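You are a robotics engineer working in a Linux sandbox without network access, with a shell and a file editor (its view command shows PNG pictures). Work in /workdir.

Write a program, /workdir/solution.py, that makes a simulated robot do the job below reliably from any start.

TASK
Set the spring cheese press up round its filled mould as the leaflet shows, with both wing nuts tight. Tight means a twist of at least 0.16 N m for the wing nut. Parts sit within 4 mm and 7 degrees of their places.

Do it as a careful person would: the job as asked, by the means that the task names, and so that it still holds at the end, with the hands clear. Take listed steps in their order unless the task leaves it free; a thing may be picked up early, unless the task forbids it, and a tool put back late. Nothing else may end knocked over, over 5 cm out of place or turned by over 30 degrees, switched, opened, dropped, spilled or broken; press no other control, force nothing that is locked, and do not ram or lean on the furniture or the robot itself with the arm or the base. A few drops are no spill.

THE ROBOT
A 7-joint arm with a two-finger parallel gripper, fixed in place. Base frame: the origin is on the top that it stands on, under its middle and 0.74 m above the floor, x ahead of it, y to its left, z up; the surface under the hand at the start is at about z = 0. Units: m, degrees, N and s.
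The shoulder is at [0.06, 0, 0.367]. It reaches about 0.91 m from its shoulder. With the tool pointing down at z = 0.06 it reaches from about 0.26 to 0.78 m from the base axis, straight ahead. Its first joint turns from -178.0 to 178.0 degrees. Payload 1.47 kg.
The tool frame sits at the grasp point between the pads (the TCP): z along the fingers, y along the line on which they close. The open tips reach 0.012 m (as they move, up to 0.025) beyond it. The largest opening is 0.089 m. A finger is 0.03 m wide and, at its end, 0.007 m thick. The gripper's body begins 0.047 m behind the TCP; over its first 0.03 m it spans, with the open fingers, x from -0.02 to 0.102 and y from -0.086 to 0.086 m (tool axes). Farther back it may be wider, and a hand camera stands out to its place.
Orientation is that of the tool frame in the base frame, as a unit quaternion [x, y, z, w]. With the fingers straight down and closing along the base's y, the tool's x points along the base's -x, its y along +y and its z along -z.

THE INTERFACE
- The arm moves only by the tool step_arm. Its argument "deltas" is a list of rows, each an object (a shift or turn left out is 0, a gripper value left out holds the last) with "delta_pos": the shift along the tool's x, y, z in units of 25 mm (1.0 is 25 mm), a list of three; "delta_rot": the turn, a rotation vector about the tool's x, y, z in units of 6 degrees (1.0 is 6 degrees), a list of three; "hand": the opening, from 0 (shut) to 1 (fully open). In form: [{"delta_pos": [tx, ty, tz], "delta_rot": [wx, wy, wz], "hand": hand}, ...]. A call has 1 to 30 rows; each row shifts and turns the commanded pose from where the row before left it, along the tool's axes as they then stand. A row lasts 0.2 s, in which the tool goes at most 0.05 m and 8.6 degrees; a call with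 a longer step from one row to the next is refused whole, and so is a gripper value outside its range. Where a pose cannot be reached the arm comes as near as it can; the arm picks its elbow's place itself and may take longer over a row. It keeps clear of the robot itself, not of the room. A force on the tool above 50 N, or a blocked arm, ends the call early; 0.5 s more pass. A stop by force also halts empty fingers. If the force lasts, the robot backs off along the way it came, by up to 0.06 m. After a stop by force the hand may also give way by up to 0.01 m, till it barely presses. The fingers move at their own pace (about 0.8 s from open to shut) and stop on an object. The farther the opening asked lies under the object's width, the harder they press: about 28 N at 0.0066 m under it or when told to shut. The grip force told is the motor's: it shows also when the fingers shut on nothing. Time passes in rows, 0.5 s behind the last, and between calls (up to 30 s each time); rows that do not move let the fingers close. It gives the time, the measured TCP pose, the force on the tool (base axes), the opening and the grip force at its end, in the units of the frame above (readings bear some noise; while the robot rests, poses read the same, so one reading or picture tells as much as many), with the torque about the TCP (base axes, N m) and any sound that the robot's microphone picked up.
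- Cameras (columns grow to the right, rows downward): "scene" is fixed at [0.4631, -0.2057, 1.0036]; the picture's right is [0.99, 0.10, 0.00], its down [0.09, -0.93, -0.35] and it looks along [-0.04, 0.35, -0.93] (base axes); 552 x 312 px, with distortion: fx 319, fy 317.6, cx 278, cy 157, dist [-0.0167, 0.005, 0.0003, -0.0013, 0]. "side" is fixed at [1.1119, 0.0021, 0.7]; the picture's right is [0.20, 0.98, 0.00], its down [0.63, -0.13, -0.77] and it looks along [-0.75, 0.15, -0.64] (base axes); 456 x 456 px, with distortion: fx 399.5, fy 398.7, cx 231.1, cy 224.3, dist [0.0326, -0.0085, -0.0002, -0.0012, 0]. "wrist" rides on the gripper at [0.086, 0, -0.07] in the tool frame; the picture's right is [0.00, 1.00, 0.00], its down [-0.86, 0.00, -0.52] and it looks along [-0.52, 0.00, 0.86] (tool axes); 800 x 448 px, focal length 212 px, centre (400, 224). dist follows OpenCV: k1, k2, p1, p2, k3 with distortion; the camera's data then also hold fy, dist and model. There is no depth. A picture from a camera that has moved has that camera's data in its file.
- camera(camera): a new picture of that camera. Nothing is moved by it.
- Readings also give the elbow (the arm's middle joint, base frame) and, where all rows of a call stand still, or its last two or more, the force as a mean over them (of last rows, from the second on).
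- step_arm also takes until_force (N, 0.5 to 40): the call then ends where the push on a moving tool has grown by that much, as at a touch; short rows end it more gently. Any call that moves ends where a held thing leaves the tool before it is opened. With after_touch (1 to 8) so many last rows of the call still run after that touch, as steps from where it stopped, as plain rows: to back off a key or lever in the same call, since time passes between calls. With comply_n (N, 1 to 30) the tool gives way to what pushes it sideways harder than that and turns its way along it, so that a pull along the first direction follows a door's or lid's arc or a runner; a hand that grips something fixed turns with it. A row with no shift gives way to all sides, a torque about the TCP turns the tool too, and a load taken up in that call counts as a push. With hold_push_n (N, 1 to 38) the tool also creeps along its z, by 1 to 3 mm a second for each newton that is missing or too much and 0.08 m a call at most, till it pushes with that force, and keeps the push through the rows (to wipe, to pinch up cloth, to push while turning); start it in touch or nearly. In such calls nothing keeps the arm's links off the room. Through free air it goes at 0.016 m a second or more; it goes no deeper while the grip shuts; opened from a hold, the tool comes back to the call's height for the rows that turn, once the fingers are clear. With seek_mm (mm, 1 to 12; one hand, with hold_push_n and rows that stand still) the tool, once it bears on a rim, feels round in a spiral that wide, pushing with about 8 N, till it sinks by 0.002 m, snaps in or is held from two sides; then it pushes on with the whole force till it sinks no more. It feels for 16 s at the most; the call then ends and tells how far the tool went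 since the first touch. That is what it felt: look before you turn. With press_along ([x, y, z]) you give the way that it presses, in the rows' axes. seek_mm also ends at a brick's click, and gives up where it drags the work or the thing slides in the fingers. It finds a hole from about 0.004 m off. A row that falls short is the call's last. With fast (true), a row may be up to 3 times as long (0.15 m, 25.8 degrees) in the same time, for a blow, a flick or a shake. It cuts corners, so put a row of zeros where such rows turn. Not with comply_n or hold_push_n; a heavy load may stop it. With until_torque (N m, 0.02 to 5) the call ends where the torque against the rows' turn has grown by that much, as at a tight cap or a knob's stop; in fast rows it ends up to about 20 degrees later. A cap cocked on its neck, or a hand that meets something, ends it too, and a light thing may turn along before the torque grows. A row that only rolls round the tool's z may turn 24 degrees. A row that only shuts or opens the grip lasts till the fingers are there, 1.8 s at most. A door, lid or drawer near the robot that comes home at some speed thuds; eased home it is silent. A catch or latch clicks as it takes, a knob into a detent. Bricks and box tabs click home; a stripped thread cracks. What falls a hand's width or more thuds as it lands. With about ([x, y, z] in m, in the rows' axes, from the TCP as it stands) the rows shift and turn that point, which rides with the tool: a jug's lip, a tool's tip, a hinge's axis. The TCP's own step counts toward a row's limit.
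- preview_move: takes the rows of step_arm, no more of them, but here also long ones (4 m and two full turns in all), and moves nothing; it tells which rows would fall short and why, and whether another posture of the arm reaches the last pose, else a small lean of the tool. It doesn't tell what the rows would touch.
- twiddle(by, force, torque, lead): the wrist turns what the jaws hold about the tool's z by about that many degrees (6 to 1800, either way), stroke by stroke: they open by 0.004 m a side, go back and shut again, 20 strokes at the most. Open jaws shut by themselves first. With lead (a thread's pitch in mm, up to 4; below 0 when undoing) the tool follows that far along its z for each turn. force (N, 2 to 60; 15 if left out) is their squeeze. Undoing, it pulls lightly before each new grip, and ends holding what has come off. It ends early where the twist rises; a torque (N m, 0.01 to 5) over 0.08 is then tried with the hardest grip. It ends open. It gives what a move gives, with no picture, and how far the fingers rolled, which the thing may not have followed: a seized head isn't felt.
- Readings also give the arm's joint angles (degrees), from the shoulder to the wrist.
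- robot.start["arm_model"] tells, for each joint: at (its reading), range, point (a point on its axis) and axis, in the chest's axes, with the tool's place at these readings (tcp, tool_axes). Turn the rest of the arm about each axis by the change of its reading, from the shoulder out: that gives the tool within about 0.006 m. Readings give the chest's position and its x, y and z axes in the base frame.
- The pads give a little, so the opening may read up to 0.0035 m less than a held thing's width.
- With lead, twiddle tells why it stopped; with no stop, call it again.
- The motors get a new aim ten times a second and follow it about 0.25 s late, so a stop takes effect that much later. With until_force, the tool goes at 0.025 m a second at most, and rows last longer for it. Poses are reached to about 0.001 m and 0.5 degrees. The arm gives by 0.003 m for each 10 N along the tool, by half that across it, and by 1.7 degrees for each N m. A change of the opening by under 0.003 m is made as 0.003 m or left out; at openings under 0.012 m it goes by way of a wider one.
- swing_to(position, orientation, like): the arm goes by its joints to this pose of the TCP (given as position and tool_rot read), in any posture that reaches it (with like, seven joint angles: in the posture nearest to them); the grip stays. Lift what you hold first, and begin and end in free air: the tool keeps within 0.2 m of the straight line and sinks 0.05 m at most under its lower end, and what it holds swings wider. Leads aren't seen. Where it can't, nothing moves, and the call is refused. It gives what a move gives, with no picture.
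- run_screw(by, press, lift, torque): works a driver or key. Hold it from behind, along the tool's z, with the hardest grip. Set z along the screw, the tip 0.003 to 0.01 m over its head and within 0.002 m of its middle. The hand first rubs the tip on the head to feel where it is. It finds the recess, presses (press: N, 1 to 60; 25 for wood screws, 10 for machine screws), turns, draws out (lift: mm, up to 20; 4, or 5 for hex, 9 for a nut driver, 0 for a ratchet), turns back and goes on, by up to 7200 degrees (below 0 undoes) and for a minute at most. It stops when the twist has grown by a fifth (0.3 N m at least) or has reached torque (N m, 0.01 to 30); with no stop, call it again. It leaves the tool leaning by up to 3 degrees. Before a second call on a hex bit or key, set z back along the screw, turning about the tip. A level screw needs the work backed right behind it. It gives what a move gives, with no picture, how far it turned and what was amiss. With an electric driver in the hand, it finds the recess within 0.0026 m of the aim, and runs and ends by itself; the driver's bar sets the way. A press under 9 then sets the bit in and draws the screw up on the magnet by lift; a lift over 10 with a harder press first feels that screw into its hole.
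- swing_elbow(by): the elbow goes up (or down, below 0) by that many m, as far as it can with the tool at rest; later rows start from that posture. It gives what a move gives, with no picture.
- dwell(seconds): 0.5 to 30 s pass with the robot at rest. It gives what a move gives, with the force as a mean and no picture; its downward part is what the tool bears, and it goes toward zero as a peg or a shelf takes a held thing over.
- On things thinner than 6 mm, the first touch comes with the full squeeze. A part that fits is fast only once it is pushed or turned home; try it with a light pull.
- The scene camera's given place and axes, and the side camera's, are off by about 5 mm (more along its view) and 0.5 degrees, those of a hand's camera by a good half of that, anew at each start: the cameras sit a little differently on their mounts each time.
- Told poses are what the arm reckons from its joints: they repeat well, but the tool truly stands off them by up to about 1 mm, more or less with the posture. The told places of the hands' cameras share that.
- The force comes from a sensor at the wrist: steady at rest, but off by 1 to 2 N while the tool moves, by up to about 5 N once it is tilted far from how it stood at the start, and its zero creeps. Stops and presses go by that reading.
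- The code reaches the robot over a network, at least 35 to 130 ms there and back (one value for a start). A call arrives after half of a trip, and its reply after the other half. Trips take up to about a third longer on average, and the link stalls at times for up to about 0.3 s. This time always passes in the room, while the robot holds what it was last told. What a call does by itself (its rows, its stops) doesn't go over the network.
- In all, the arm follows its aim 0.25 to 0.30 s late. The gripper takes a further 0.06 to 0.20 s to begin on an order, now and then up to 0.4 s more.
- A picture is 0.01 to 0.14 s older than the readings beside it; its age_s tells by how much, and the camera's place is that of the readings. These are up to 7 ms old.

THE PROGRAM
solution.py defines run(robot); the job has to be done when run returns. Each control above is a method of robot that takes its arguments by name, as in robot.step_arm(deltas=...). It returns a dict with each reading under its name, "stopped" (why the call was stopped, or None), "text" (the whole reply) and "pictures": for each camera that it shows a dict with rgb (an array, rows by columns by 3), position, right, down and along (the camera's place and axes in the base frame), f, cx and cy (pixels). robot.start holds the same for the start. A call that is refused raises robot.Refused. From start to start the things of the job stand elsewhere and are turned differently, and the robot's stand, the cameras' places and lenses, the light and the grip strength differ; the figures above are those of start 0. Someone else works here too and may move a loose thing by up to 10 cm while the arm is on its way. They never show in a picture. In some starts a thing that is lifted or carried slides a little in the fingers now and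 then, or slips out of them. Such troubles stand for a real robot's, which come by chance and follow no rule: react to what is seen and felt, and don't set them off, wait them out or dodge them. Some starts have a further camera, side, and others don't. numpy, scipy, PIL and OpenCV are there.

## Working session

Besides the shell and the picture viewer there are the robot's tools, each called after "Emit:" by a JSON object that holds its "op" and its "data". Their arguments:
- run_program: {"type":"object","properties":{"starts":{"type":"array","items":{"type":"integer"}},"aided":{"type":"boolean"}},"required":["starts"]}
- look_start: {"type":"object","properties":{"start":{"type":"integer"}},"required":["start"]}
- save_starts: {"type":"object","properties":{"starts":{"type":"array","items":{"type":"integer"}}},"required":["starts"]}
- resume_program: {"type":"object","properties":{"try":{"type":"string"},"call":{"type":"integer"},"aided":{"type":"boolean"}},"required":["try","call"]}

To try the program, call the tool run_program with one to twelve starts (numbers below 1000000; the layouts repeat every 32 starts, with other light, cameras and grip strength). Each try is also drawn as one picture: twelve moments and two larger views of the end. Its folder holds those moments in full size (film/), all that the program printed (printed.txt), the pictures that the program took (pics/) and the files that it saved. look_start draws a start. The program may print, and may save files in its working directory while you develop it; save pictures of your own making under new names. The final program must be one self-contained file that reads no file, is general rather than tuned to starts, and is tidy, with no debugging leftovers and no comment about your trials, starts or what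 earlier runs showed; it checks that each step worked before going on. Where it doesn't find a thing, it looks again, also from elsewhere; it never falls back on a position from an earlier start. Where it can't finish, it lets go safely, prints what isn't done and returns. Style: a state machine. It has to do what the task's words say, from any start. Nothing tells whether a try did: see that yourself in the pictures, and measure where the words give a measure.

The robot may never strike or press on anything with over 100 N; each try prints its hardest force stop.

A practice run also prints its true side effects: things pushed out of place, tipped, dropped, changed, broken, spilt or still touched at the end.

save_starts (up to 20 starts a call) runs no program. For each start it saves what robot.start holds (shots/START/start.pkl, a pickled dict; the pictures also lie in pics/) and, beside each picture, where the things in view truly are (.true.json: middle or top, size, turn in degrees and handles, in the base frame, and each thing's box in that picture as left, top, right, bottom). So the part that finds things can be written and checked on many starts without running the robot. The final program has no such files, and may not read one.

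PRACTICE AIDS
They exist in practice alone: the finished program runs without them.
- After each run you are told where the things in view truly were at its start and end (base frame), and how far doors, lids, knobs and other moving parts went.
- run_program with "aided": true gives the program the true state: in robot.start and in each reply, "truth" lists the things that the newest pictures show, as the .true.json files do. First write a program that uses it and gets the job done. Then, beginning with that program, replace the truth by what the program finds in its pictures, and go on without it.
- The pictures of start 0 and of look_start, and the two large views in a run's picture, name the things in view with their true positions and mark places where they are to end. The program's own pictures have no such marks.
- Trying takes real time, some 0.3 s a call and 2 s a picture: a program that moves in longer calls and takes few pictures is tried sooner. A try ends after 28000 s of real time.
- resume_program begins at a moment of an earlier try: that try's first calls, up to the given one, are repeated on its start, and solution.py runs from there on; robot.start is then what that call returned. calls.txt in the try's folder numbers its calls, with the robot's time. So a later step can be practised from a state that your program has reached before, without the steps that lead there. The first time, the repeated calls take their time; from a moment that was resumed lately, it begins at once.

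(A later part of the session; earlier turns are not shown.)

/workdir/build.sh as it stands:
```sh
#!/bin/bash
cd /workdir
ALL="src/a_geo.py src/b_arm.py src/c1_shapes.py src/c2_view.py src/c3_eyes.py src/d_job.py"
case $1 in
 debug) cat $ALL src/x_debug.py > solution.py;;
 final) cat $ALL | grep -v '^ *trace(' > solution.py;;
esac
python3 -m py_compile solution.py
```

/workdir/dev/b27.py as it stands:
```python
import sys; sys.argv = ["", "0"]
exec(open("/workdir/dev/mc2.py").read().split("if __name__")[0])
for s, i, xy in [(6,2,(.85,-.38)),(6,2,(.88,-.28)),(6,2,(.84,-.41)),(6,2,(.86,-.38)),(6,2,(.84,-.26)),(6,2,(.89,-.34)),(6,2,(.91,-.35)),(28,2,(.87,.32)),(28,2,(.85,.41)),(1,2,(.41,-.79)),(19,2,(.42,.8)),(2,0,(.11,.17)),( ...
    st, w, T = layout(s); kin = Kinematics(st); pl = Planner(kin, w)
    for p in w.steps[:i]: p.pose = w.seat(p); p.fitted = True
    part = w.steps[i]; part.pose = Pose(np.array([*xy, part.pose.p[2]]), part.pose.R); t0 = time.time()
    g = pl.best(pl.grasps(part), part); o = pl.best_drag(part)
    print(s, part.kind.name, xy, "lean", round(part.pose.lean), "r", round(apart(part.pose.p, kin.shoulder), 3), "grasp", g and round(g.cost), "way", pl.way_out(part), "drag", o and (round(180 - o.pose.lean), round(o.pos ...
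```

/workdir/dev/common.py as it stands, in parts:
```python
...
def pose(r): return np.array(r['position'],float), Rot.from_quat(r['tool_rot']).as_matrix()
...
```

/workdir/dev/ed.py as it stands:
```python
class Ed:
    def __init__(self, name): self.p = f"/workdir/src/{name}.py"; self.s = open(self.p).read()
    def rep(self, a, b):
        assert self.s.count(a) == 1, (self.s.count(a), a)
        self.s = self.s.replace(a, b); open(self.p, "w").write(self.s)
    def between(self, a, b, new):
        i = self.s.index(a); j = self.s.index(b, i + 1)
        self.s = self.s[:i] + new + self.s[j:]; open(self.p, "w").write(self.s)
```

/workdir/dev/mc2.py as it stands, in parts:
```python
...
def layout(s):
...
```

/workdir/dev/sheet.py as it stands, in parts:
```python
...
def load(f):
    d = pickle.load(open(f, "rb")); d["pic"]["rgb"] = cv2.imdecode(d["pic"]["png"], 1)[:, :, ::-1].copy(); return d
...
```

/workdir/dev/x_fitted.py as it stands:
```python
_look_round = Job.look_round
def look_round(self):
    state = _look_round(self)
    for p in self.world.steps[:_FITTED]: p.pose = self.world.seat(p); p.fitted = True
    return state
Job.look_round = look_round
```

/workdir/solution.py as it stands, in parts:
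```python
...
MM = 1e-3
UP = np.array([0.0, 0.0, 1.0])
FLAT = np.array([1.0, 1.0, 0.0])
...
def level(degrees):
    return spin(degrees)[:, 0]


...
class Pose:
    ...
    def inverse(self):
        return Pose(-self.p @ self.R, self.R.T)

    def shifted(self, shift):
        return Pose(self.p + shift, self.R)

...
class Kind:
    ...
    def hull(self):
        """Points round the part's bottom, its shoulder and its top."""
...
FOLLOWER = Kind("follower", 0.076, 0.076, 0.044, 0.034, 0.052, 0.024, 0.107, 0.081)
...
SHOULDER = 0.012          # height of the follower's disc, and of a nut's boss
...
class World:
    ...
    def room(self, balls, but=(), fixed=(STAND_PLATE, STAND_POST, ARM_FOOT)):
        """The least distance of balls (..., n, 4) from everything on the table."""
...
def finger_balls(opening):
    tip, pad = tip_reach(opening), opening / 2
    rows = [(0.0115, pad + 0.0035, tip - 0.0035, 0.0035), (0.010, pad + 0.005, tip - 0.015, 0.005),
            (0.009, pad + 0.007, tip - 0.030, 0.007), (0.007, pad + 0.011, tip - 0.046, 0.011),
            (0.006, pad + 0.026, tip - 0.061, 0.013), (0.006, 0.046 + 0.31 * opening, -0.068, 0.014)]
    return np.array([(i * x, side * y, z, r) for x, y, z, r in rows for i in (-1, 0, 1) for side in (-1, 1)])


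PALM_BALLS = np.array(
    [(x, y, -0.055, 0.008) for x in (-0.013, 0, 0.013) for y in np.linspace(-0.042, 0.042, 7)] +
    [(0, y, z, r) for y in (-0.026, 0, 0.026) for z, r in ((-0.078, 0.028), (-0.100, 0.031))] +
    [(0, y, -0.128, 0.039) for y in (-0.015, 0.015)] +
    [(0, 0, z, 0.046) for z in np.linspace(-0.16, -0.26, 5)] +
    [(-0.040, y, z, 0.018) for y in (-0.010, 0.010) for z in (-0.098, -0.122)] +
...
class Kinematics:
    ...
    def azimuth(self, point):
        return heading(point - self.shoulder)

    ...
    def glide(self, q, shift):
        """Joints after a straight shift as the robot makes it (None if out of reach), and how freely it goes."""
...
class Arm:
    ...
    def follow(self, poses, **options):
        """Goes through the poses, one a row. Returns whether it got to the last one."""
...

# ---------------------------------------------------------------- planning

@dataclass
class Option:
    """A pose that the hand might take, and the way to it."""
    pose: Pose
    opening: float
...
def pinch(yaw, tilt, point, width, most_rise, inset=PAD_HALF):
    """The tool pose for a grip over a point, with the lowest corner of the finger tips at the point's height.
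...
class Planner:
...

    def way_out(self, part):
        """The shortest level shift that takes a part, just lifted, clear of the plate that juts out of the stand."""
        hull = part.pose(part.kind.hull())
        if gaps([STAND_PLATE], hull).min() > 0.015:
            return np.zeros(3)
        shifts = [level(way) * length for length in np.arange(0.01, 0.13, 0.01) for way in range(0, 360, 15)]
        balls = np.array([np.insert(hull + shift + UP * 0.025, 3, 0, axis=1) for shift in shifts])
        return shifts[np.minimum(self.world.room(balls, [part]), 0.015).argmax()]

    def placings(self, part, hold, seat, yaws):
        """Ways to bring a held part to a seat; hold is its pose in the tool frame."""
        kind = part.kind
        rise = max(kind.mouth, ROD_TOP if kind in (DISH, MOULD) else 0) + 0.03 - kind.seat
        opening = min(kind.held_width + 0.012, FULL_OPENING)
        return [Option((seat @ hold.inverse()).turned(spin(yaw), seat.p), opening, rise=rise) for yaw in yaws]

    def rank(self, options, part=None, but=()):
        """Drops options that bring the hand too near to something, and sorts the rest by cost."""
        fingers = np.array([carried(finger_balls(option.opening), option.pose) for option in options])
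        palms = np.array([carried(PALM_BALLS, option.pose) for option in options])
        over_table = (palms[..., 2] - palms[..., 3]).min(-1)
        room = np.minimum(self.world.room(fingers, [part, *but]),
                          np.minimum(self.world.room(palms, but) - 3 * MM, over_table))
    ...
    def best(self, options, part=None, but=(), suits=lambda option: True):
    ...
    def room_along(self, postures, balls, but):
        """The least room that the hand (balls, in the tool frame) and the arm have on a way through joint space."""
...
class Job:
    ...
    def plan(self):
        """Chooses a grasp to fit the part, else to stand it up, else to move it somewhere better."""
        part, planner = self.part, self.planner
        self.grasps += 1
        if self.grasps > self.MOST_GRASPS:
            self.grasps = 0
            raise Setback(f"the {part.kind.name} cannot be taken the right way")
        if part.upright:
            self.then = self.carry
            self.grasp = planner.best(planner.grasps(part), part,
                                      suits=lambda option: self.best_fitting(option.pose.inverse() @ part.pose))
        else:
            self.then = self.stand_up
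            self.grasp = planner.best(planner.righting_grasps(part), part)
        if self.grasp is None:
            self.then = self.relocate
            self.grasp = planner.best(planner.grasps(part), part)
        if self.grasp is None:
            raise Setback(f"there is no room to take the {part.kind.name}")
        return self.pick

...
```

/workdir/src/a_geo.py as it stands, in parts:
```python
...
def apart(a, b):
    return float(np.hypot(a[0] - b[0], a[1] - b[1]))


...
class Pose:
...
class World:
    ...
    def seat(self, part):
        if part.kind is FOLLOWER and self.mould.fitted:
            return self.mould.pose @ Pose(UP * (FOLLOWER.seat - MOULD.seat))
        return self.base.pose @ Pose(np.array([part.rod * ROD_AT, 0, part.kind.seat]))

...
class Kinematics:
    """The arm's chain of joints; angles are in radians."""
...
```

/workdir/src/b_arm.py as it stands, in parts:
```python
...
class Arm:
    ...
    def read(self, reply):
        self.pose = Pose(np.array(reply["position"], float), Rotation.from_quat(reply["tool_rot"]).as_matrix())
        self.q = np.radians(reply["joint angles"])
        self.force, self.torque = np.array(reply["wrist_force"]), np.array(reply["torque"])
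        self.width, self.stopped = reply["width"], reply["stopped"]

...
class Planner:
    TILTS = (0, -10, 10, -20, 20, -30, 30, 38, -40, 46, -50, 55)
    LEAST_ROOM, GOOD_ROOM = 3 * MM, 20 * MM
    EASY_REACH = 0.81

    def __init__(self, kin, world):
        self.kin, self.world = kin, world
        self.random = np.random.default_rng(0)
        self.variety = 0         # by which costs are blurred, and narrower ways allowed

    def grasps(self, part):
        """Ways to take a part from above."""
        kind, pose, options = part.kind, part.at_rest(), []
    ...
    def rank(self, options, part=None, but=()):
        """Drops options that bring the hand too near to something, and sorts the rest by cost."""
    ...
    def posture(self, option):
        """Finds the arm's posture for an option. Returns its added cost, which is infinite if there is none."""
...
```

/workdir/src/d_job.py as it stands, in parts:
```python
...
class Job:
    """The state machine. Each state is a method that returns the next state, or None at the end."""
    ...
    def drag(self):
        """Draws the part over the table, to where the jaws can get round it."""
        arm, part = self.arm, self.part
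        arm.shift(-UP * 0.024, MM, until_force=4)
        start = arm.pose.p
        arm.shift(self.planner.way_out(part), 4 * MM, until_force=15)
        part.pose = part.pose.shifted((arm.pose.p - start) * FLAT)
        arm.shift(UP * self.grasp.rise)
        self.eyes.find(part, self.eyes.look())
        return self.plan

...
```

```bash
cd /workdir; python3 - <<'E'
import sys; sys.path.insert(0,'dev')
from ed import Ed
b=Ed('b_arm')
b.between('    def way_out(self','    def placings(self','''    def way_out(self, part):
        """The shortest level shift that takes a part clear of the plate that juts out of the stand."""
        shifts = [level(way) * length for length in np.arange(0.01, 0.13, 0.01) for way in range(0, 360, 15)]
        balls = np.array([np.insert(part.pose(part.kind.hull()) + shift, 3, 0, axis=1) for shift in shifts])
        return shifts[np.minimum(self.world.room(balls, [part]), 0.015).argmax()]

    def best_drag(self, follower):
        """How to set the finger tips on the near side of the follower's disc, with room to draw it back."""
        yaws, opening = self.kin.azimuth(follower.pose.p) + np.arange(-36, 37, 12), 0.03
        over_disc = follower.pose(UP * (SHOULDER + 5 * MM))
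        options = [Option(pinch(yaw, tilt, over_disc - level(yaw) * 0.031, opening, 0), opening, tilt / 10)
                   for yaw in yaws for tilt in (38, 46, 55, 62)]

        def can_draw(option):
            shift = -level(option.pose.yaw) * DRAG
            balls = np.insert(follower.pose(FOLLOWER.hull()) + shift, 3, 0, axis=1)
            return self.world.room(balls, [follower]) > 5 * MM and \\
                self.best([Option(option.pose.shifted(shift), opening)], but=[follower])

        return self.best(options, suits=can_draw)

''')
b.rep('''    EASY_REACH = 0.81
''','')
b.rep('''# ---------------------------------------------------------------- planning

''','''# ---------------------------------------------------------------- planning

DRAG = 0.04               # by which a follower that is out of reach is drawn nearer


''')
d=Ed('d_job')
d.rep('''        if self.grasp is None:
            self.then = self.drag
''','''        if self.grasp is None and part.kind is FOLLOWER:
            self.then = self.drag
''')
d.between('''        """Draws the part over the table, to where''','''        part.pose = part.pose.shifted((arm.pose.p - start)''','''        """Draws the follower nearer under the finger tips."""
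        arm, part = self.arm, self.part
        arm.shift(-UP * 0.010, MM, until_force=4)
        start = arm.pose.p
        arm.shift(-level(arm.aim.yaw) * DRAG, 4 * MM, until_force=15)
''')
E
cd dev; sed -i 's/; o = pl.best_drag(part)/; o = pl.best_drag(part) if i == 2 else None/; s/"way", pl.way_out(part), //' b27.py; python3 b27.py | head -12; cd ..; ./build.sh debug; echo "_FITTED = 2" >> solution.py; cat dev/x_fitted.py >> solution.py; sed -n 70,90p runs/051_start2054/calls.txt | cut -c1-150
```

```text
6 follower (0.85, -0.38) lean 0 r 0.877 grasp None drag (55, -50, 9) 1.0
6 follower (0.88, -0.28) lean 0 r 0.867 grasp None drag None 0.3
6 follower (0.84, -0.41) lean 0 r 0.881 grasp None drag None 0.9
6 follower (0.86, -0.38) lean 0 r 0.886 grasp None drag None 0.8
6 follower (0.84, -0.26) lean 0 r 0.822 grasp None drag None 0.2
6 follower (0.89, -0.34) lean 0 r 0.897 grasp None drag None 0.6
6 follower (0.91, -0.35) lean 0 r 0.919 grasp None drag None 0.2
28 follower (0.87, 0.32) lean 0 r 0.871 grasp None drag (55, 46, 9) 1.2
28 follower (0.85, 0.41) lean 0 r 0.89 grasp None drag None 0.7
1 follower (0.41, -0.79) lean 0 r 0.864 grasp None drag None 1.3
19 follower (0.42, 0.8) lean 0 r 0.877 grasp None drag None 0.8
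2 drip dish (0.11, 0.17) lean 0 r 0.177 grasp None drag None 0.2
70 150.2 s swing_to
71 151.5 s swing_to
72 151.6 s camera
73 155.2 s step_arm
74 155.2 s camera
75 157.9 s step_arm
76 159.2 s step_arm
77 160.4 s step_arm
78 161.5 s dwell
79 165.2 s step_arm
80 166.6 s step_arm
81 166.7 s camera
82 168.5 s swing_to
83 169.9 s swing_to
84 172.6 s swing_to
85 173.8 s swing_to
86 173.8 s camera
87 175.4 s swing_to
88 175.5 s camera
89 177.7 s swing_to
90 177.8 s camera
```

Emit:
{"op": "resume_program", "data": {"try": "051_start2054", "call": 80, "aided": true}}

```text
start 2054: the program ran to its end; ended at 728 s after 193 calls; force stops 0; side effects: none; picture: runs/053_start2054/film.png
truly, at the start (base frame, m): press base middle [0.481, -0.226, 0.096], turned -45.0 degrees; drip dish middle [0.264, -0.081, 0.01], turned -66.0 degrees; filled cheese mould middle [0.388, 0.004, 0.036], turned 76.0 degrees; cheese follower middle [0.826, -0.324, 0.022], turned -71.0 degrees; cross bar middle [0.282, -0.348, 0.009], turned -146.0 degrees; press spring middle [0.725, -0.281, 0.014], turned -100.0 degrees; thrust collar middle [0.526, -0.389, 0.005], turned 36.0 degrees; press spring middle [0.631, -0.466, 0.014], turned 62.0 degrees; thrust collar middle [0.645, -0.409, 0.005], turned 83.0 degrees; wing nut middle [0.431, -0.369, 0.008], turned -153.0 degrees; wing nut middle [0.407, -0.322, 0.008], turned -151.0 degrees
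truly, at the end (base frame, m): press base middle [0.481, -0.226, 0.096], turned -45.0 degrees; drip dish middle [0.482, -0.225, 0.042], turned -4.0 degrees; filled cheese mould middle [0.482, -0.226, 0.071], turned 1.0 degrees; cheese follower middle [0.878, -0.319, 0.022], turned -72.0 degrees; cross bar middle [0.282, -0.348, 0.009], turned -146.0 degrees; press spring middle [0.725, -0.281, 0.014], turned -100.0 degrees; thrust collar middle [0.526, -0.389, 0.005], turned 36.0 degrees; press spring middle [0.631, -0.466, 0.014], turned 62.0 degrees; thrust collar middle [0.645, -0.409, 0.005], turned 83.0 degrees; wing nut middle [0.431, -0.369, 0.008], turned -153.0 degrees; wing nut middle [0.407, -0.322, 0.008], turned -151.0 degrees; cheese press leaflet middle [0.68, -0.03, 0.133], turned -42.0 degrees
plan: there is no room to take the follower
plan: there is no room to take the follower
plan: there is no room to take the follower
plan: there is no room to take the follower
plan: there is no room to take the follower
drag: the follower is not where it was
plan: there is no room to take the follower
plan: there is no room to take the follower
plan: the follower cannot be taken the right way
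plan: there is no room to take the follower
plan: there is no room to take the follower
plan: there is no room to take the follower
Not done: follower not fitted, cross bar not fitted, spring not fitted, spring not fitted, collar not fitted, collar not fitted, wing nut not fitted, wing nut not fitted, wing nut not tight, wing nut not tight
```

```bash
cd /workdir; grep -n -A14 "STATE approach" runs/053_start2054/log.txt | cut -c1-220 | head -90; sed -n 68,80p runs/051_start2054/calls.txt; cat runs/051_start2054/printed.txt | head -4
```

```text
252:STATE approach follower
253-  450.2 set_jaws p [ 0.1513 -0.3484  0.3101] e [0.2 0.  0.1] [-0.   0.1 -0.1] F [0.  0.  0.1] T [ 0.   -0.02  0.  ] w 0.0304 [-73 -20  -2 140  -1  60  86]   
254-  455.3 swing p [ 0.8401 -0.3049  0.1449] e [0.3 0.4 0.2] [-0.3  0.  -0.2] F [-0.4 -0.7  0.1] T [ 0.06 -0.06  0.09] w 0.0304 [  4  84 -55  52  91  26 -40]   
255-  PIC 41 
256-  FIT follower q 0.56 err [-0.6 -0.7 -0. ] yaw 0.0 lean 0/0
257-  458.9 follow p [ 0.842  -0.3048  0.0761] e [ 0.1 -0.  -0.6] [-0.1 -0.  -0.2] F [-0.2 -0.7  0.2] T [ 0.08 -0.02  0.09] w 0.0304 [ -1  94 -53  40  90  22 -36]   [('until_force', 8)]
258-  PIC 42 
259-  FIT follower q 0.42 err [-0.4 -0.5  0.1] yaw 0.0 lean 0/0
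260-  461.4 follow p [ 0.8422 -0.3042  0.0447] e [0.1 0.4 0. ] [-0.1 -0.  -0.2] F [-0.2 -0.6  0.2] T [ 0.07 -0.02  0.08] w 0.0304 [ -6 101 -55  29  86  20 -29]   [('until_force', 8)]
261-STATE drag follower
262-  464.0 follow p [ 0.8431 -0.3047  0.0397] e [0. 0. 0.] [0. 0. 0.] F [-0.4 -0.7  1. ] T [ 0.1  -0.03  0.09] w 0.0304 [ -9 103 -57  23  83  21 -24] stopped in row 10: the force on the tool changed by as much as was as
263-  466.9 follow p [ 0.8045 -0.2899  0.0396] e [-1.3  0.2 -0.1] [ 0.1 -0.  -0.1] F [ 0.  -2.   0.5] T [0.15 0.01 0.1 ] w 0.0301 [  3  87 -42  54 103  15 -59]   [('until_force', 15)]
264-  468.4 follow p [ 0.8049 -0.2905  0.1395] e [-0.9 -0.4 -0.2] [ 0.  -0.  -0.1] F [-0.3 -0.7  0.1] T [ 0.08 -0.03  0.08] w 0.0304 [  9  74 -46  67  96  20 -56]   
265-  PIC 43 
266-  FIT follower q 0.09 err [-23.8  13.8   0. ] yaw 0.0 lean 0/0
68 146.1 s camera
69 148.8 s step_arm
70 150.2 s swing_to
71 151.5 s swing_to
72 151.6 s camera
73 155.2 s step_arm
74 155.2 s camera
75 157.9 s step_arm
76 159.2 s step_arm
77 160.4 s step_arm
78 161.5 s dwell
79 165.2 s step_arm
80 166.6 s step_arm
pick: the jaws missed the follower
plan: there is no room to take the follower
plan: there is no room to take the follower
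plan: there is no room to take the follower
```

View /workdir/runs/053_start2054/film.png

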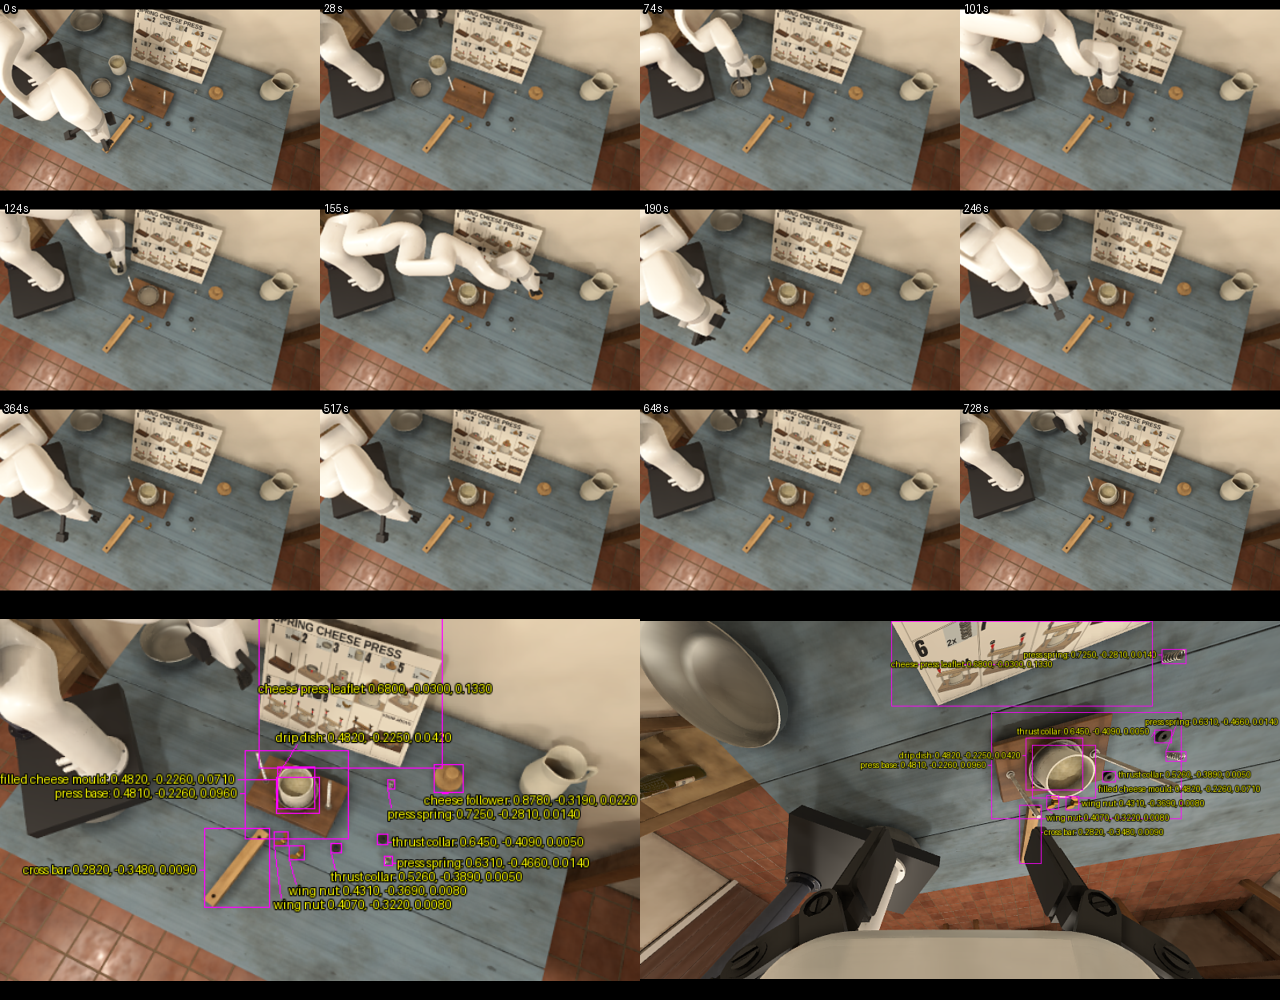

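```bash
cd /workdir/dev; cat > b28.py <<'E'
import sys; sys.argv = ["", "0"]
exec(open("/workdir/dev/mc2.py").read().split("if __name__")[0])
np.set_printoptions(precision=3)
for s, i, xy in [(6,2,(.878,-.319)),(6,2,(.88,-.28)),(6,2,(.83,-.38)),(6,2,(.84,-.26)),(1,2,(.41,-.79)),(28,2,(.8,.42)),(17,2,(.84,.35))]:
    st, w, T = layout(s); kin = Kinematics(st); pl = Planner(kin, w)
    for p in w.steps[:i]: p.pose = w.seat(p); p.fitted = True
    part = w.steps[i]; home = part.pose.p; part.pose = Pose(np.array([*xy, part.pose.p[2]]), part.pose.R); t0 = time.time()
    az = kin.azimuth(part.pose.p); rows = []
    print(s, xy, round(apart(part.pose.p, kin.shoulder), 3), pl.best_drag(part) is not None)
    for turn in range(-36, 37, 12):
      point = part.pose.p - level(az + turn) * 0.031 + UP * 0.017; out = []
      for tilt in (38, 46, 50, 55, 62):
        o = Option(pinch(az + turn, tilt, point, 0.03, 0), 0.03)
        shift = -level(az + turn) * DRAG; o2 = Option(o.pose.shifted(shift), 0.03)
        balls = np.insert(part.pose(FOLLOWER.hull()) + shift, 3, 0, axis=1)
        out.append("hand" if not pl.rank([o]) else "arm " if pl.posture(o) == np.inf else "hull" if w.room(balls, [part]) < 0.005 else "hnd2" if not pl.rank([o2], but=[part]) else "arm2" if pl.posture(o2) == np.inf else "OK  ")
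      print("    ", turn, *out)
E
python3 b28.py
```

```text
6 (0.878, -0.319) 0.878 False
     -36 hand hand hand hand hand
     -24 hand hand hand hand hand
     -12 hand hand hand hand hand
     0 hand hand hand hand hand
     12 hand arm  OK   hnd2 hnd2
     24 hand arm  arm  arm  arm 
     36 hand arm  arm  arm  arm 
6 (0.88, -0.28) 0.867 False
     -36 hand hand hand hand hand
     -24 hand hand hand hand hand
     -12 hand hand hand hand hand
     0 hand hand hand hand hand
     12 hand hand hand hand hand
     24 hand arm  OK   hnd2 hnd2
     36 hand arm  arm  arm  arm 
6 (0.83, -0.38) 0.859 True
     -36 hand arm  arm  arm  hnd2
     -24 hand OK   OK   OK   OK  
     -12 hand OK   OK   arm  arm 
     0 hand arm  hnd2 hnd2 hand
     12 hand arm  arm  hand hand
     24 hand arm  arm  arm  arm 
     36 hand arm  arm  arm  arm 
6 (0.84, -0.26) 0.822 False
     -36 hand hand hand hand hand
     -24 hand hand hand hand hand
     -12 hand hand hand hand hand
     0 hand hand hand hand hand
     12 hand hand hand hand hand
     24 hand hull hull hand hand
     36 hand arm  arm  arm  arm 
1 (0.41, -0.79) 0.864 False
     -36 hand arm  arm  arm  arm 
     -24 hand arm  arm  arm  arm 
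     -12 hand arm  arm  arm  arm 
     0 hand arm  arm  arm  hand
     12 hand arm  arm  arm  arm 
     24 hand arm  arm  arm  arm 
     36 hand arm  arm  arm  arm 
28 (0.8, 0.42) 0.851 True
     -36 hand arm  OK   hnd2 hnd2
     -24 hand OK   OK   OK   OK  
     -12 hand arm2 arm  arm  arm 
     0 hand arm2 arm  arm  hand
     12 hand arm  arm  hnd2 hand
     24 hand arm  arm  arm  arm 
     36 hand arm  arm  arm  arm 
17 (0.84, 0.35) 0.855 True
     -36 hand arm  arm  arm  arm 
     -24 hand arm  arm  hand hand
     -12 hand hand hand hand hand
     0 hand hand hand hand hand
     12 hand OK   OK   OK   arm 
     24 hand OK   OK   OK   OK  
     36 hand arm  arm  OK   OK  
```

```bash
cd /workdir; python3 - <<'E'
import sys; sys.path.insert(0,'dev')
from ed import Ed
b=Ed('b_arm')
b.rep("np.arange(-36, 37, 12), 0.03","np.arange(-36, 37, 6), 0.03")
b.rep("for tilt in (38, 46, 55, 62)]","for tilt in range(44, 63, 3)]")
d=Ed('d_job')
d.rep("arm.shift(-level(arm.aim.yaw) * DRAG, 4 * MM, until_force=15)","arm.shift(-level(arm.aim.yaw) * DRAG, 2 * MM, hold_push_n=6, press_along=(-UP @ arm.aim.R).tolist())")
E
./build.sh debug; echo "_FITTED = 2" >> solution.py; cat dev/x_fitted.py >> solution.py
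```

```text
(no output)
```

Emit:
{"op": "resume_program", "data": {"try": "051_start2054", "call": 80, "aided": true}}

```text
start 2054: the program ran to its end; ended at 984 s after 447 calls; force stops 0; side effects: none; picture: runs/054_start2054/film.png
truly, at the start (base frame, m): press base middle [0.481, -0.226, 0.096], turned -45.0 degrees; drip dish middle [0.264, -0.081, 0.01], turned -66.0 degrees; filled cheese mould middle [0.388, 0.004, 0.036], turned 76.0 degrees; cheese follower middle [0.826, -0.324, 0.022], turned -71.0 degrees; cross bar middle [0.282, -0.348, 0.009], turned -146.0 degrees; press spring middle [0.725, -0.281, 0.014], turned -100.0 degrees; thrust collar middle [0.526, -0.389, 0.005], turned 36.0 degrees; press spring middle [0.631, -0.466, 0.014], turned 62.0 degrees; thrust collar middle [0.645, -0.409, 0.005], turned 83.0 degrees; wing nut middle [0.431, -0.369, 0.008], turned -153.0 degrees; wing nut middle [0.407, -0.322, 0.008], turned -151.0 degrees
truly, at the end (base frame, m): press base middle [0.48, -0.226, 0.096], turned -45.0 degrees; drip dish middle [0.482, -0.225, 0.042], turned -4.0 degrees; filled cheese mould middle [0.481, -0.226, 0.071], turned 2.0 degrees; cheese follower middle [0.481, -0.227, 0.103], turned -178.0 degrees; cross bar middle [0.481, -0.225, 0.134], turned -45.0 degrees; press spring middle [0.543, -0.287, 0.157], turned -23.0 degrees; thrust collar middle [0.543, -0.288, 0.176], turned 157.0 degrees; press spring middle [0.418, -0.163, 0.157], turned 157.0 degrees; thrust collar middle [0.418, -0.164, 0.175], turned 158.0 degrees; wing nut middle [0.418, -0.164, 0.191], turned 53.0 degrees; wing nut middle [0.543, -0.288, 0.191], turned -125.0 degrees; cheese press leaflet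 middle [0.686, -0.037, 0.133], turned -42.0 degrees
drag: the follower is not where it was
The press is set up, and both wing nuts are tight.
```

```bash
cd /workdir; awk '/STATE approach/{f=1} f' runs/054_start2054/log.txt | grep -v "CANDID\|^    \|PIC" | cut -c1-230 | head -75
```

```text
STATE approach follower
  224.9 set_jaws p [0.4179 0.0409 0.3098] e [ 0.2 -0.8 -0.2] [-0.1 -0.1 -0.2] F [0. 0. 0.] T [0.   0.   0.01] w 0.0304 [  7 -20  -1 140   0  60 -60]   
  229.3 swing p [ 0.8366 -0.3129  0.2   ] e [-0.1 -0.2  0. ] [ 0.  -0.2  0. ] F [ 0.  -0.4  0. ] T [ 0.04 -0.01  0.06] w 0.0304 [-19  63  -3  60  56  12 -60]   
  230.5 follow p [ 0.8366 -0.3124  0.1449] e [-0.1  0.3  0.9] [ 0.  -0.2  0. ] F [-0.2 -0.9 -0.6] T [ 0.08 -0.09  0.12] w 0.0304 [-21  71   2  55  57   9 -65]   
  FIT follower q 0.59 err [-0.3 -0.9  0. ] yaw 0.0 lean 0/0
  234.8 follow p [ 0.8384 -0.3118  0.0763] e [0.2 0.6 0.3] [ 0.1 -0.2  0.2] F [-0.2 -0.7 -0.1] T [ 0.06 -0.05  0.09] w 0.0304 [-21  83   4  43  55   8 -65]   [('until_force', 8)]
  FIT follower q 0.58 err [-0.1 -0.5  0.1] yaw 0.0 lean 0/0
  236.9 follow p [ 0.8387 -0.3117  0.0446] e [0.3 0.3 0.6] [ 0.  -0.2  0. ] F [-0.1 -0.6  0.1] T [ 0.06 -0.03  0.08] w 0.0304 [-21  92   2  33  53   9 -61]   [('until_force', 8)]
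STATE drag follower
  239.8 follow p [ 0.8389 -0.3122  0.0391] e [0. 0. 0.] [0. 0. 0.] F [ 0.7 -0.7  1.1] T [ 0.03 -0.05  0.08] w 0.0304 [-21  94   2  30  51  10 -59] stopped in row 11: the force on the tool changed by as much as was ask  [('until_fo
  244.6 follow p [ 0.8024 -0.3076  0.0271] e [0. 0. 0.] [0. 0. 0.] F [ 3.7 -1.3  5.4] T [ 0.03 -0.22  0.08] w 0.0304 [-31  84  26  51  62  -4 -94]   [('hold_push_n', 6), ('press_along', [-0.7699187609748681, 0.0014159830082038846,
  246.2 follow p [ 0.7998 -0.3063  0.1191] e [-2.6  1.3 -8. ] [0.4 1.  0. ] F [-0.2 -0.7 -0.2] T [ 0.06 -0.06  0.08] w 0.0304 [-30  67  18  67  63  -1 -84]   
  FIT follower q 0.05 err [-29.5   6.1   0. ] yaw 0.0 lean 0/0
SETBACK the follower is not where it was
STATE recover follower
  247.8 rest p [ 0.7999 -0.3063  0.1191] e [-2.5  1.3 -8. ] [0.4 0.9 0.2] F [ 0.  -0.7 -0.2] T [ 0.06 -0.04  0.08] w 0.0304 [-30  67  18  67  63  -1 -84]   
  250.4 follow p [ 0.8007 -0.3048  0.2628] e [ 0.8  1.5 -0.2] [ 0.1  0.1 -0.1] F [ 0.2 -0.4 -0.3] T [ 0.04 -0.03  0.04] w 0.0304 [-21  48   0  76  54  10 -61]   
STATE survey follower
  251.9 set_jaws p [ 0.8007 -0.3049  0.2626] e [ 0.8  1.4 -0.4] [ 0.1  0.1 -0.1] F [ 0.  -0.7 -0.3] T [ 0.07 -0.05  0.09] w 0.0887 [-21  48   1  76  54  10 -61]   
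  255.1 swing p [ 0.4486 -0.1597  0.3602] e [-0.1 -0.3  0.2] [ 0.1 -0.5 -0. ] F [0.1 0.  0.5] T [0.01 0.01 0.  ] w 0.0887 [-19 -11  -3 123   0  67 -13]   
  257.4 swing p [0.4574 0.1343 0.3597] e [-0.7  0.2 -0.3] [-0.3 -0.2  0.3] F [0. 0. 0.] T [ 0.01 -0.01  0.  ] w 0.0887 [ 16 -11   2 123   0  68 -85]   
  258.6 swing p [0.4014 0.1147 0.3101] e [ 0.2 -0.2  0.1] [-0.2 -0.3  0. ] F [ 0.1 -0.1  0.1] T [0.02 0.   0.  ] w 0.0887 [ 16 -20   2 140   1  60 -86]   
  260.2 swing p [0.4785 0.1009 0.3102] e [ 0.5 -0.3  0.2] [0.2 0.1 0.1] F [ 0.6 -0.6 -0.6] T [0.1  0.02 0.07] w 0.0887 [ 11 -21   0 151  34  26 -55]   
  262.6 swing p [ 0.5014 -0.1286  0.3105] e [-0.   1.2  0.5] [0.  0.1 0.3] F [ 0.2 -0.7 -0.2] T [ 0.1  -0.01  0.07] w 0.0887 [-17 -15  -2 146  33  25 -55]   
  265.0 swing p [ 0.3571 -0.3105  0.3094] e [ 0.3  0.8 -0.6] [-0.2 -0.1  0. ] F [-0.2 -0.6  0.3] T [ 0.09 -0.03  0.05] w 0.0887 [-48 -21  -1 152  33  25 -55]   
  267.7 swing p [ 0.2854 -0.2805  0.31  ] e [0.6 0.8 0. ] [-0.2  0.1 -0.1] F [0.1 0.1 0.1] T [-0.02  0.    0.  ] w 0.0887 [-51 -20   0 140   0  60  36]   
  MOUNT [0.0348 3.06   2.2958] [ 0.245  -0.1435 -0.0282] -0.07499999999999962 4.759804
  FOUND 
STATE choose follower
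STATE plan follower
STATE approach follower
  292.4 set_jaws p [ 0.2857 -0.2805  0.31  ] e [0.9 0.8 0. ] [-0.2 -0.  -0.1] F [0.2 0.2 0. ] T [-0.03  0.02  0.  ] w 0.0301 [-51 -20   0 140   0  60  36]   
  297.8 swing p [ 0.8382 -0.3122  0.1446] e [0.2 0.  0.5] [-0.1  0.2 -0.1] F [ 0.  -0.4 -0.4] T [ 0.03 -0.06  0.04] w 0.0301 [-20  71   0  54  56   9 -63]   
  FIT follower q 0.56 err [-0.3  0.1  0. ] yaw 0.0 lean 0/0
  302.1 follow p [ 0.8383 -0.3121  0.0763] e [0.1 0.3 0.2] [-0.2  0.  -0.1] F [-0.1 -0.7 -0.1] T [ 0.08 -0.04  0.09] w 0.0301 [-21  83   4  43  54   8 -64]   [('until_force', 8)]
  FIT follower q 0.58 err [0.  0.4 0.2] yaw 0.0 lean 0/0
  304.2 follow p [ 0.8387 -0.3126  0.0441] e [ 0.2 -0.5  0. ] [-0.2  0.  -0. ] F [ 0.1 -0.7  0. ] T [ 0.07 -0.02  0.09] w 0.0301 [-21  92   2  33  51  10 -60]   [('until_force', 8)]
STATE drag follower
  306.9 follow p [ 0.8392 -0.3131  0.039 ] e [0. 0. 0.] [0. 0. 0.] F [ 0.1 -0.8  0.6] T [ 0.09 -0.07  0.1 ] w 0.0301 [-21  94   1  29  50  11 -57] stopped in row 11: the force on the tool changed by as much as was ask  [('until_fo
  311.6 follow p [ 0.803  -0.3067  0.039 ] e [0. 0. 0.] [0. 0. 0.] F [ 2.9 -0.9  6.6] T [ 0.11 -0.17  0.06] w 0.0301 [-31  82  26  53  61  -4 -91]   [('hold_push_n', 6), ('press_along', [-0.766003136035287, -0.0009025857781700536,
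  313.1 follow p [ 0.8011 -0.3059  0.1327] e [-1.9  0.8 -6.3] [ 0.3  0.4 -0. ] F [ 0.1 -0.6 -0.2] T [ 0.07 -0.04  0.08] w 0.0301 [-30  65  17  68  61  -1 -81]   
  FIT follower q 0.57 err [-0.6  0.2  0. ] yaw 0.0 lean 0/0
STATE plan follower
STATE approach follower
  315.0 set_jaws p [ 0.801  -0.3062  0.1326] e [-2.   0.5 -6.4] [ 0.2  0.4 -0.1] F [ 0.  -0.6  0.1] T [ 0.07 -0.02  0.07] w 0.052 [-30  65  17  68  61  -1 -81]   
  316.7 swing p [ 0.8312 -0.3102  0.1515] e [ 0.2 -0.4 -0.1] [-0.1  0.1  0.1] F [-0.1 -0.8  0. ] T [ 0.1  -0.03  0.1 ] w 0.052 [-19  68  -2  60  38   8 -40]   
  FIT follower q 0.61 err [-0.6  0.1  0.1] yaw 0.0 lean 0/0
  320.2 follow p [ 0.8308 -0.3103  0.0839] e [-0.2 -0.4  0.3] [-0.1 -0.1  0.1] F [-0.1 -0.7  0.1] T [ 0.08 -0.02  0.08] w 0.052 [-20  78   1  52  37   5 -41]   [('until_force', 8)]
  FIT follower q 0.55 err [-0.2  0.6  0.3] yaw 0.0 lean 0/0
  322.6 follow p [ 0.8314 -0.31    0.0521] e [-0.  -0.5  0.5] [-0.1 -0.1  0.1] F [ 0.1 -0.6 -0.1] T [ 0.06 -0.02  0.07] w 0.052 [-20  85   1  45  36   5 -40]   [('until_force', 8)]
STATE pick follower
  323.9 set_jaws p [ 0.8313 -0.3101  0.0521] e [-0.1 -0.6  0.5] [-0.1 -0.1  0.1] F [-0.1 -0.6  0.3] T [ 0.07 -0.05  0.05] w 0.0331 [-20  85   1  45  36   5 -40]   
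  324.9 follow p [ 0.8319 -0.3096  0.0768] e [ 0.5 -0.1  0.2] [-0.1 -0.1  0.1] F [-0.1 -0.8 -0.5] T [ 0.1  -0.01  0.1 ] w 0.0331 [-20  80   1  50  36   5 -40]   
STATE carry follower
  327.3 follow p [ 0.8321 -0.3102  0.2604] e [ 0.7 -0.7  0.2] [-0.2 -0.1 -0. ] F [ 0.2 -0.6 -0.4] T [0.07 0.01 0.06] w 0.0331 [-16  56  -8  65  33  16 -32]   
  332.3 swing p [ 0.4853 -0.216   0.26  ] e [-0.1  0.2 -0. ] [-0.2 -0.   0. ] F [-0.5  1.4 -0.3] T [-0.09 -0.07  0.13] w 0.0331 [ -8  18   0 112 -44  76 133]   
  333.6 follow p [ 0.4855 -0.2161  0.1889] e [0.1 0.1 0.2] [-0.2 -0.   0. ] F [-0.6  1.5 -0.2] T [-0.1  -0.11  0.15] w 0.0331 [ -8  26  -1 114 -46  69 139]   
STATE align follower
  HAND follower q 0.52 err [0.1 0.5 1. ] yaw 0.0 lean 1/0
  FIT base q 0.57 err [ 0.   0.1 -0.4] yaw -0.0 lean 0/0
  335.1 follow p [ 0.4871 -0.2164  0.1741] e [-0.1 -0.6  0. ] [-0.  -0.2 -0.1] F [-0.5  1.4 -0.4] T [-0.12 -0.08  0.13] w 0.0331 [ -8  27  -1 114 -46  67 140]   [('until_force', 8)]
  HAND follower q 0.51 err [-0.6  0.3  0.5] yaw 0.0 lean 1/1
  FIT base q 0.62 err [-0.  -0.2 -0.5] yaw 0.0 lean 0/0
  336.4 follow p [ 0.4869 -0.2162  0.1627] e [-0.1 -0.1  0.1] [-0.2 -0.2  0. ] F [-0.5  1.1 -0.5] T [-0.09 -0.07  0.11] w 0.0331 [ -8  29  -1 113 -46  66 140]   [('until_force', 8)]
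STATE enter follower
  337.3 follow p [ 0.4869 -0.2164  0.1612] e [-0.1 -0.3 -0.4] [-0.4 -0.1  0.1] F [-0.5  1.  -0.4] T [-0.08 -0.07  0.1 ] w 0.0331 [ -8  29  -1 113 -46  66 141]   
  339.9 follow p [ 0.487  -0.2166  0.152 ] e [-0.  -0.5  0.4] [-0.4 -0.1  0.1] F [-0.6  1.3 -0.3] T [-0.09 -0.08  0.12] w 0.0331 [ -8  30  -1 113 -47  66 141]   [('until_force', 7)]
LOWER 0 0 [ 0.4811 -0.2271  0.1005] [-0.6  1.3 -0.3]
STATE lower follower
  341.2 follow p [ 0.487  -0.2167  0.1384] e [-0.  -0.6  0.3] [-0.2 -0.2  0. ] F [-0.6  1.1 -0.4] T [-0.09 -0.08  0.12] w 0.0331 [ -8  32  -2 113 -47  64 142]   [('until_force', 10)]
  343.0 follow p [ 0.4873 -0.2165  0.1335] e [0. 0. 0.] [0. 0. 0.] F [-0.5  0.9  0.9] T [-0.12 -0.09  0.1 ] w 0.0331 [ -8  32  -2 113 -47  64 143] stopped in row 5: the force on the tool changed by as much as was aske  [('until_fo
  344.3 set_jaws p [ 0.4873 -0.2166  0.1334] e [ 0.  -0.1 -0.1] [0.7 0.3 0.1] F [-0.7  1.1  0.2] T [-0.08 -0.09  0.12] w 0.0464 [ -8  32  -2 112 -47  64 142]   
  345.3 follow p [ 0.4869 -0.217   0.1892] e [-0.4 -0.5 -0.3] [0.7 0.3 0.1] F [-0.3  1.3  0.1] T [-0.14 -0.04  0.12] w 0.0464 [ -8  26  -2 113 -45  68 137]   
STATE check_fit follower
  FIT base q 0.62 err [ 0.  -0.3 -0.4] yaw 0.0 lean 0/0
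```

```bash
cd /workdir; python3 - <<'E'
import pickle, glob
last = {}
for f in sorted(glob.glob('runs/054_start2054/p*.pkl'))[:60]:
    d = pickle.load(open(f,'rb'))
    for t in d['truth']:
        if t['name'] in ('cheese press leaflet','press base','cheese follower') and last.get(t['name']) != t['centre']:
            last[t['name']] = t['centre']; print(f[-8:], d['tag'], t['name'], t['centre'])
E
```

```text
p001.pkl look_round None press base [0.481, -0.226, 0.096]
p001.pkl look_round None cheese follower [0.878, -0.318, 0.022]
p001.pkl look_round None cheese press leaflet [0.686, -0.037, 0.133]
p013.pkl drag follower cheese follower [0.878, -0.319, 0.022]
p022.pkl drag follower cheese follower [0.843, -0.313, 0.022]
p025.pkl align follower cheese follower [0.479, -0.227, 0.158]
p026.pkl align follower cheese follower [0.482, -0.227, 0.144]
p027.pkl check_fit follower cheese follower [0.482, -0.227, 0.103]
p060.pkl check_fit wing nut cheese follower [0.481, -0.227, 0.103]
```

```bash
cd /workdir; python3 - <<'E'
import pickle, glob
last = {}
for f in sorted(glob.glob('runs/053_start2054/p*.pkl')):
    d = pickle.load(open(f,'rb'))
    for t in d['truth']:
        if t['name'] in ('cheese press leaflet','press base','cheese follower') and last.get(t['name']) != t['centre']:
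            last[t['name']] = t['centre']; print(f[-8:], d['tag'], t['name'], t['centre'])
E
grep -n -B8 -A3 "PIC 41 " runs/053_start2054/log.txt | cut -c1-200 | tail -8
```

```text
p001.pkl look_round None press base [0.481, -0.226, 0.096]
p001.pkl look_round None cheese follower [0.878, -0.318, 0.022]
p001.pkl look_round None cheese press leaflet [0.686, -0.037, 0.133]
p043.pkl drag follower cheese follower [0.878, -0.319, 0.022]
p043.pkl drag follower cheese press leaflet [0.68, -0.03, 0.133]
251-STATE plan follower
252-STATE approach follower
253-  450.2 set_jaws p [ 0.1513 -0.3484  0.3101] e [0.2 0.  0.1] [-0.   0.1 -0.1] F [0.  0.  0.1] T [ 0.   -0.02  0.  ] w 0.0304 [-73 -20  -2 140  -1  60  86]   
254-  455.3 swing p [ 0.8401 -0.3049  0.1449] e [0.3 0.4 0.2] [-0.3  0.  -0.2] F [-0.4 -0.7  0.1] T [ 0.06 -0.06  0.09] w 0.0304 [  4  84 -55  52  91  26 -40]   
255:  PIC 41 
256-  FIT follower q 0.56 err [-0.6 -0.7 -0. ] yaw 0.0 lean 0/0
257-  458.9 follow p [ 0.842  -0.3048  0.0761] e [ 0.1 -0.  -0.6] [-0.1 -0.  -0.2] F [-0.2 -0.7  0.2] T [ 0.08 -0.02  0.09] w 0.0304 [ -1  94 -53  40  90  22 -36]   [('until_force', 8)]
258-  PIC 42 
```

```bash
cd /workdir; python3 - <<'E'
import sys; sys.path.insert(0,'dev')
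from ed import Ed
b=Ed('b_arm')
b.between('''        def can_draw(option):''','''        return self.best(options, suits=can_draw)''','''        def can_draw(option):
            disc = option.pose.inverse()(follower.pose(FOLLOWER.hull() * FLAT + UP * SHOULDER))
            balls = np.vstack([finger_balls(opening), PALM_BALLS, np.insert(disc, 3, 0, axis=1)])
            ends = [self.kin.glide(option.above, -UP * option.rise)[0]]
            if ends[0] is not None:
                ends.append(self.kin.glide(ends[0], -level(option.pose.yaw) * DRAG)[0])
            return ends[-1] is not None and self.room_along(ends, balls, [follower]) > 5 * MM

''')
d=Ed('d_job')
d.between('''        arm.shift(-UP * 0.010, MM, until_force=4)''','''        arm.shift(UP * self.grasp.rise)''','''        back = -level(arm.aim.yaw)
        ways = np.r_[np.zeros(10), np.linspace(0, DRAG, 20)]    # the push builds up first
        arm.follow([arm.aim.shifted(back * way) for way in ways], hold_push_n=6, press_along=(-UP @ arm.aim.R).tolist())
        part.pose = part.pose.shifted(back * DRAG)
''')
E
sed -n '/def drag/,/def pick/p' src/d_job.py
cd dev; python3 b27.py | head -11; cd ..
./build.sh debug; echo "_FITTED = 2" >> solution.py; cat dev/x_fitted.py >> solution.py; cat >> solution.py <<'E'
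_note = Job.note_fit
def note_fit(self): _note(self); return self.finish
Job.note_fit = note_fit
E
```

```text
    def drag(self):
        """Draws the follower nearer under the finger tips."""
        arm, part = self.arm, self.part
        back = -level(arm.aim.yaw)
        ways = np.r_[np.zeros(10), np.linspace(0, DRAG, 20)]    # the push builds up first
        arm.follow([arm.aim.shifted(back * way) for way in ways], hold_push_n=6, press_along=(-UP @ arm.aim.R).tolist())
        part.pose = part.pose.shifted(back * DRAG)
        arm.shift(UP * self.grasp.rise)
        self.eyes.find(part, self.eyes.look())
        return self.plan

    def pick(self):
6 follower (0.85, -0.38) lean 0 r 0.877 grasp None drag (56, -44, 9) 2.0
6 follower (0.88, -0.28) lean 0 r 0.867 grasp None drag None 0.6
6 follower (0.84, -0.41) lean 0 r 0.881 grasp None drag None 1.8
6 follower (0.86, -0.38) lean 0 r 0.886 grasp None drag None 1.8
6 follower (0.84, -0.26) lean 0 r 0.822 grasp None drag None 0.4
6 follower (0.89, -0.34) lean 0 r 0.897 grasp None drag None 1.3
6 follower (0.91, -0.35) lean 0 r 0.919 grasp None drag None 0.9
28 follower (0.87, 0.32) lean 0 r 0.871 grasp None drag (59, 46, 9) 2.4
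28 follower (0.85, 0.41) lean 0 r 0.89 grasp None drag None 1.8
1 follower (0.41, -0.79) lean 0 r 0.864 grasp None drag (56, -96, 9) 2.4
19 follower (0.42, 0.8) lean 0 r 0.877 grasp None drag None 1.5
```

Emit:
{"op": "resume_program", "data": {"try": "051_start2054", "call": 80, "aided": true}}

```text
start 2054: the program ran to its end; ended at 283 s after 60 calls; force stops 0; side effects: none; picture: runs/055_start2054/film.png
truly, at the start (base frame, m): press base middle [0.481, -0.226, 0.096], turned -45.0 degrees; drip dish middle [0.264, -0.081, 0.01], turned -66.0 degrees; filled cheese mould middle [0.388, 0.004, 0.036], turned 76.0 degrees; cheese follower middle [0.826, -0.324, 0.022], turned -71.0 degrees; cross bar middle [0.282, -0.348, 0.009], turned -146.0 degrees; press spring middle [0.725, -0.281, 0.014], turned -100.0 degrees; thrust collar middle [0.526, -0.389, 0.005], turned 36.0 degrees; press spring middle [0.631, -0.466, 0.014], turned 62.0 degrees; thrust collar middle [0.645, -0.409, 0.005], turned 83.0 degrees; wing nut middle [0.431, -0.369, 0.008], turned -153.0 degrees; wing nut middle [0.407, -0.322, 0.008], turned -151.0 degrees
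truly, at the end (base frame, m): press base middle [0.481, -0.226, 0.096], turned -45.0 degrees; drip dish middle [0.48, -0.228, 0.042], turned -4.0 degrees; filled cheese mould middle [0.479, -0.229, 0.071], turned 1.0 degrees; cheese follower middle [0.479, -0.228, 0.103], turned -15.0 degrees; cross bar middle [0.282, -0.348, 0.009], turned -146.0 degrees; press spring middle [0.725, -0.281, 0.014], turned -100.0 degrees; thrust collar middle [0.526, -0.389, 0.005], turned 36.0 degrees; press spring middle [0.631, -0.466, 0.014], turned 62.0 degrees; thrust collar middle [0.645, -0.409, 0.005], turned 83.0 degrees; wing nut middle [0.431, -0.369, 0.008], turned -153.0 degrees; wing nut middle [0.407, -0.322, 0.008], turned -151.0 degrees; cheese press leaflet middle [0.686, -0.037, 0.133], turned -42.0 degrees
Not done: cross bar not fitted, spring not fitted, spring not fitted, collar not fitted, collar not fitted, wing nut not fitted, wing nut not fitted, wing nut not tight, wing nut not tight
```

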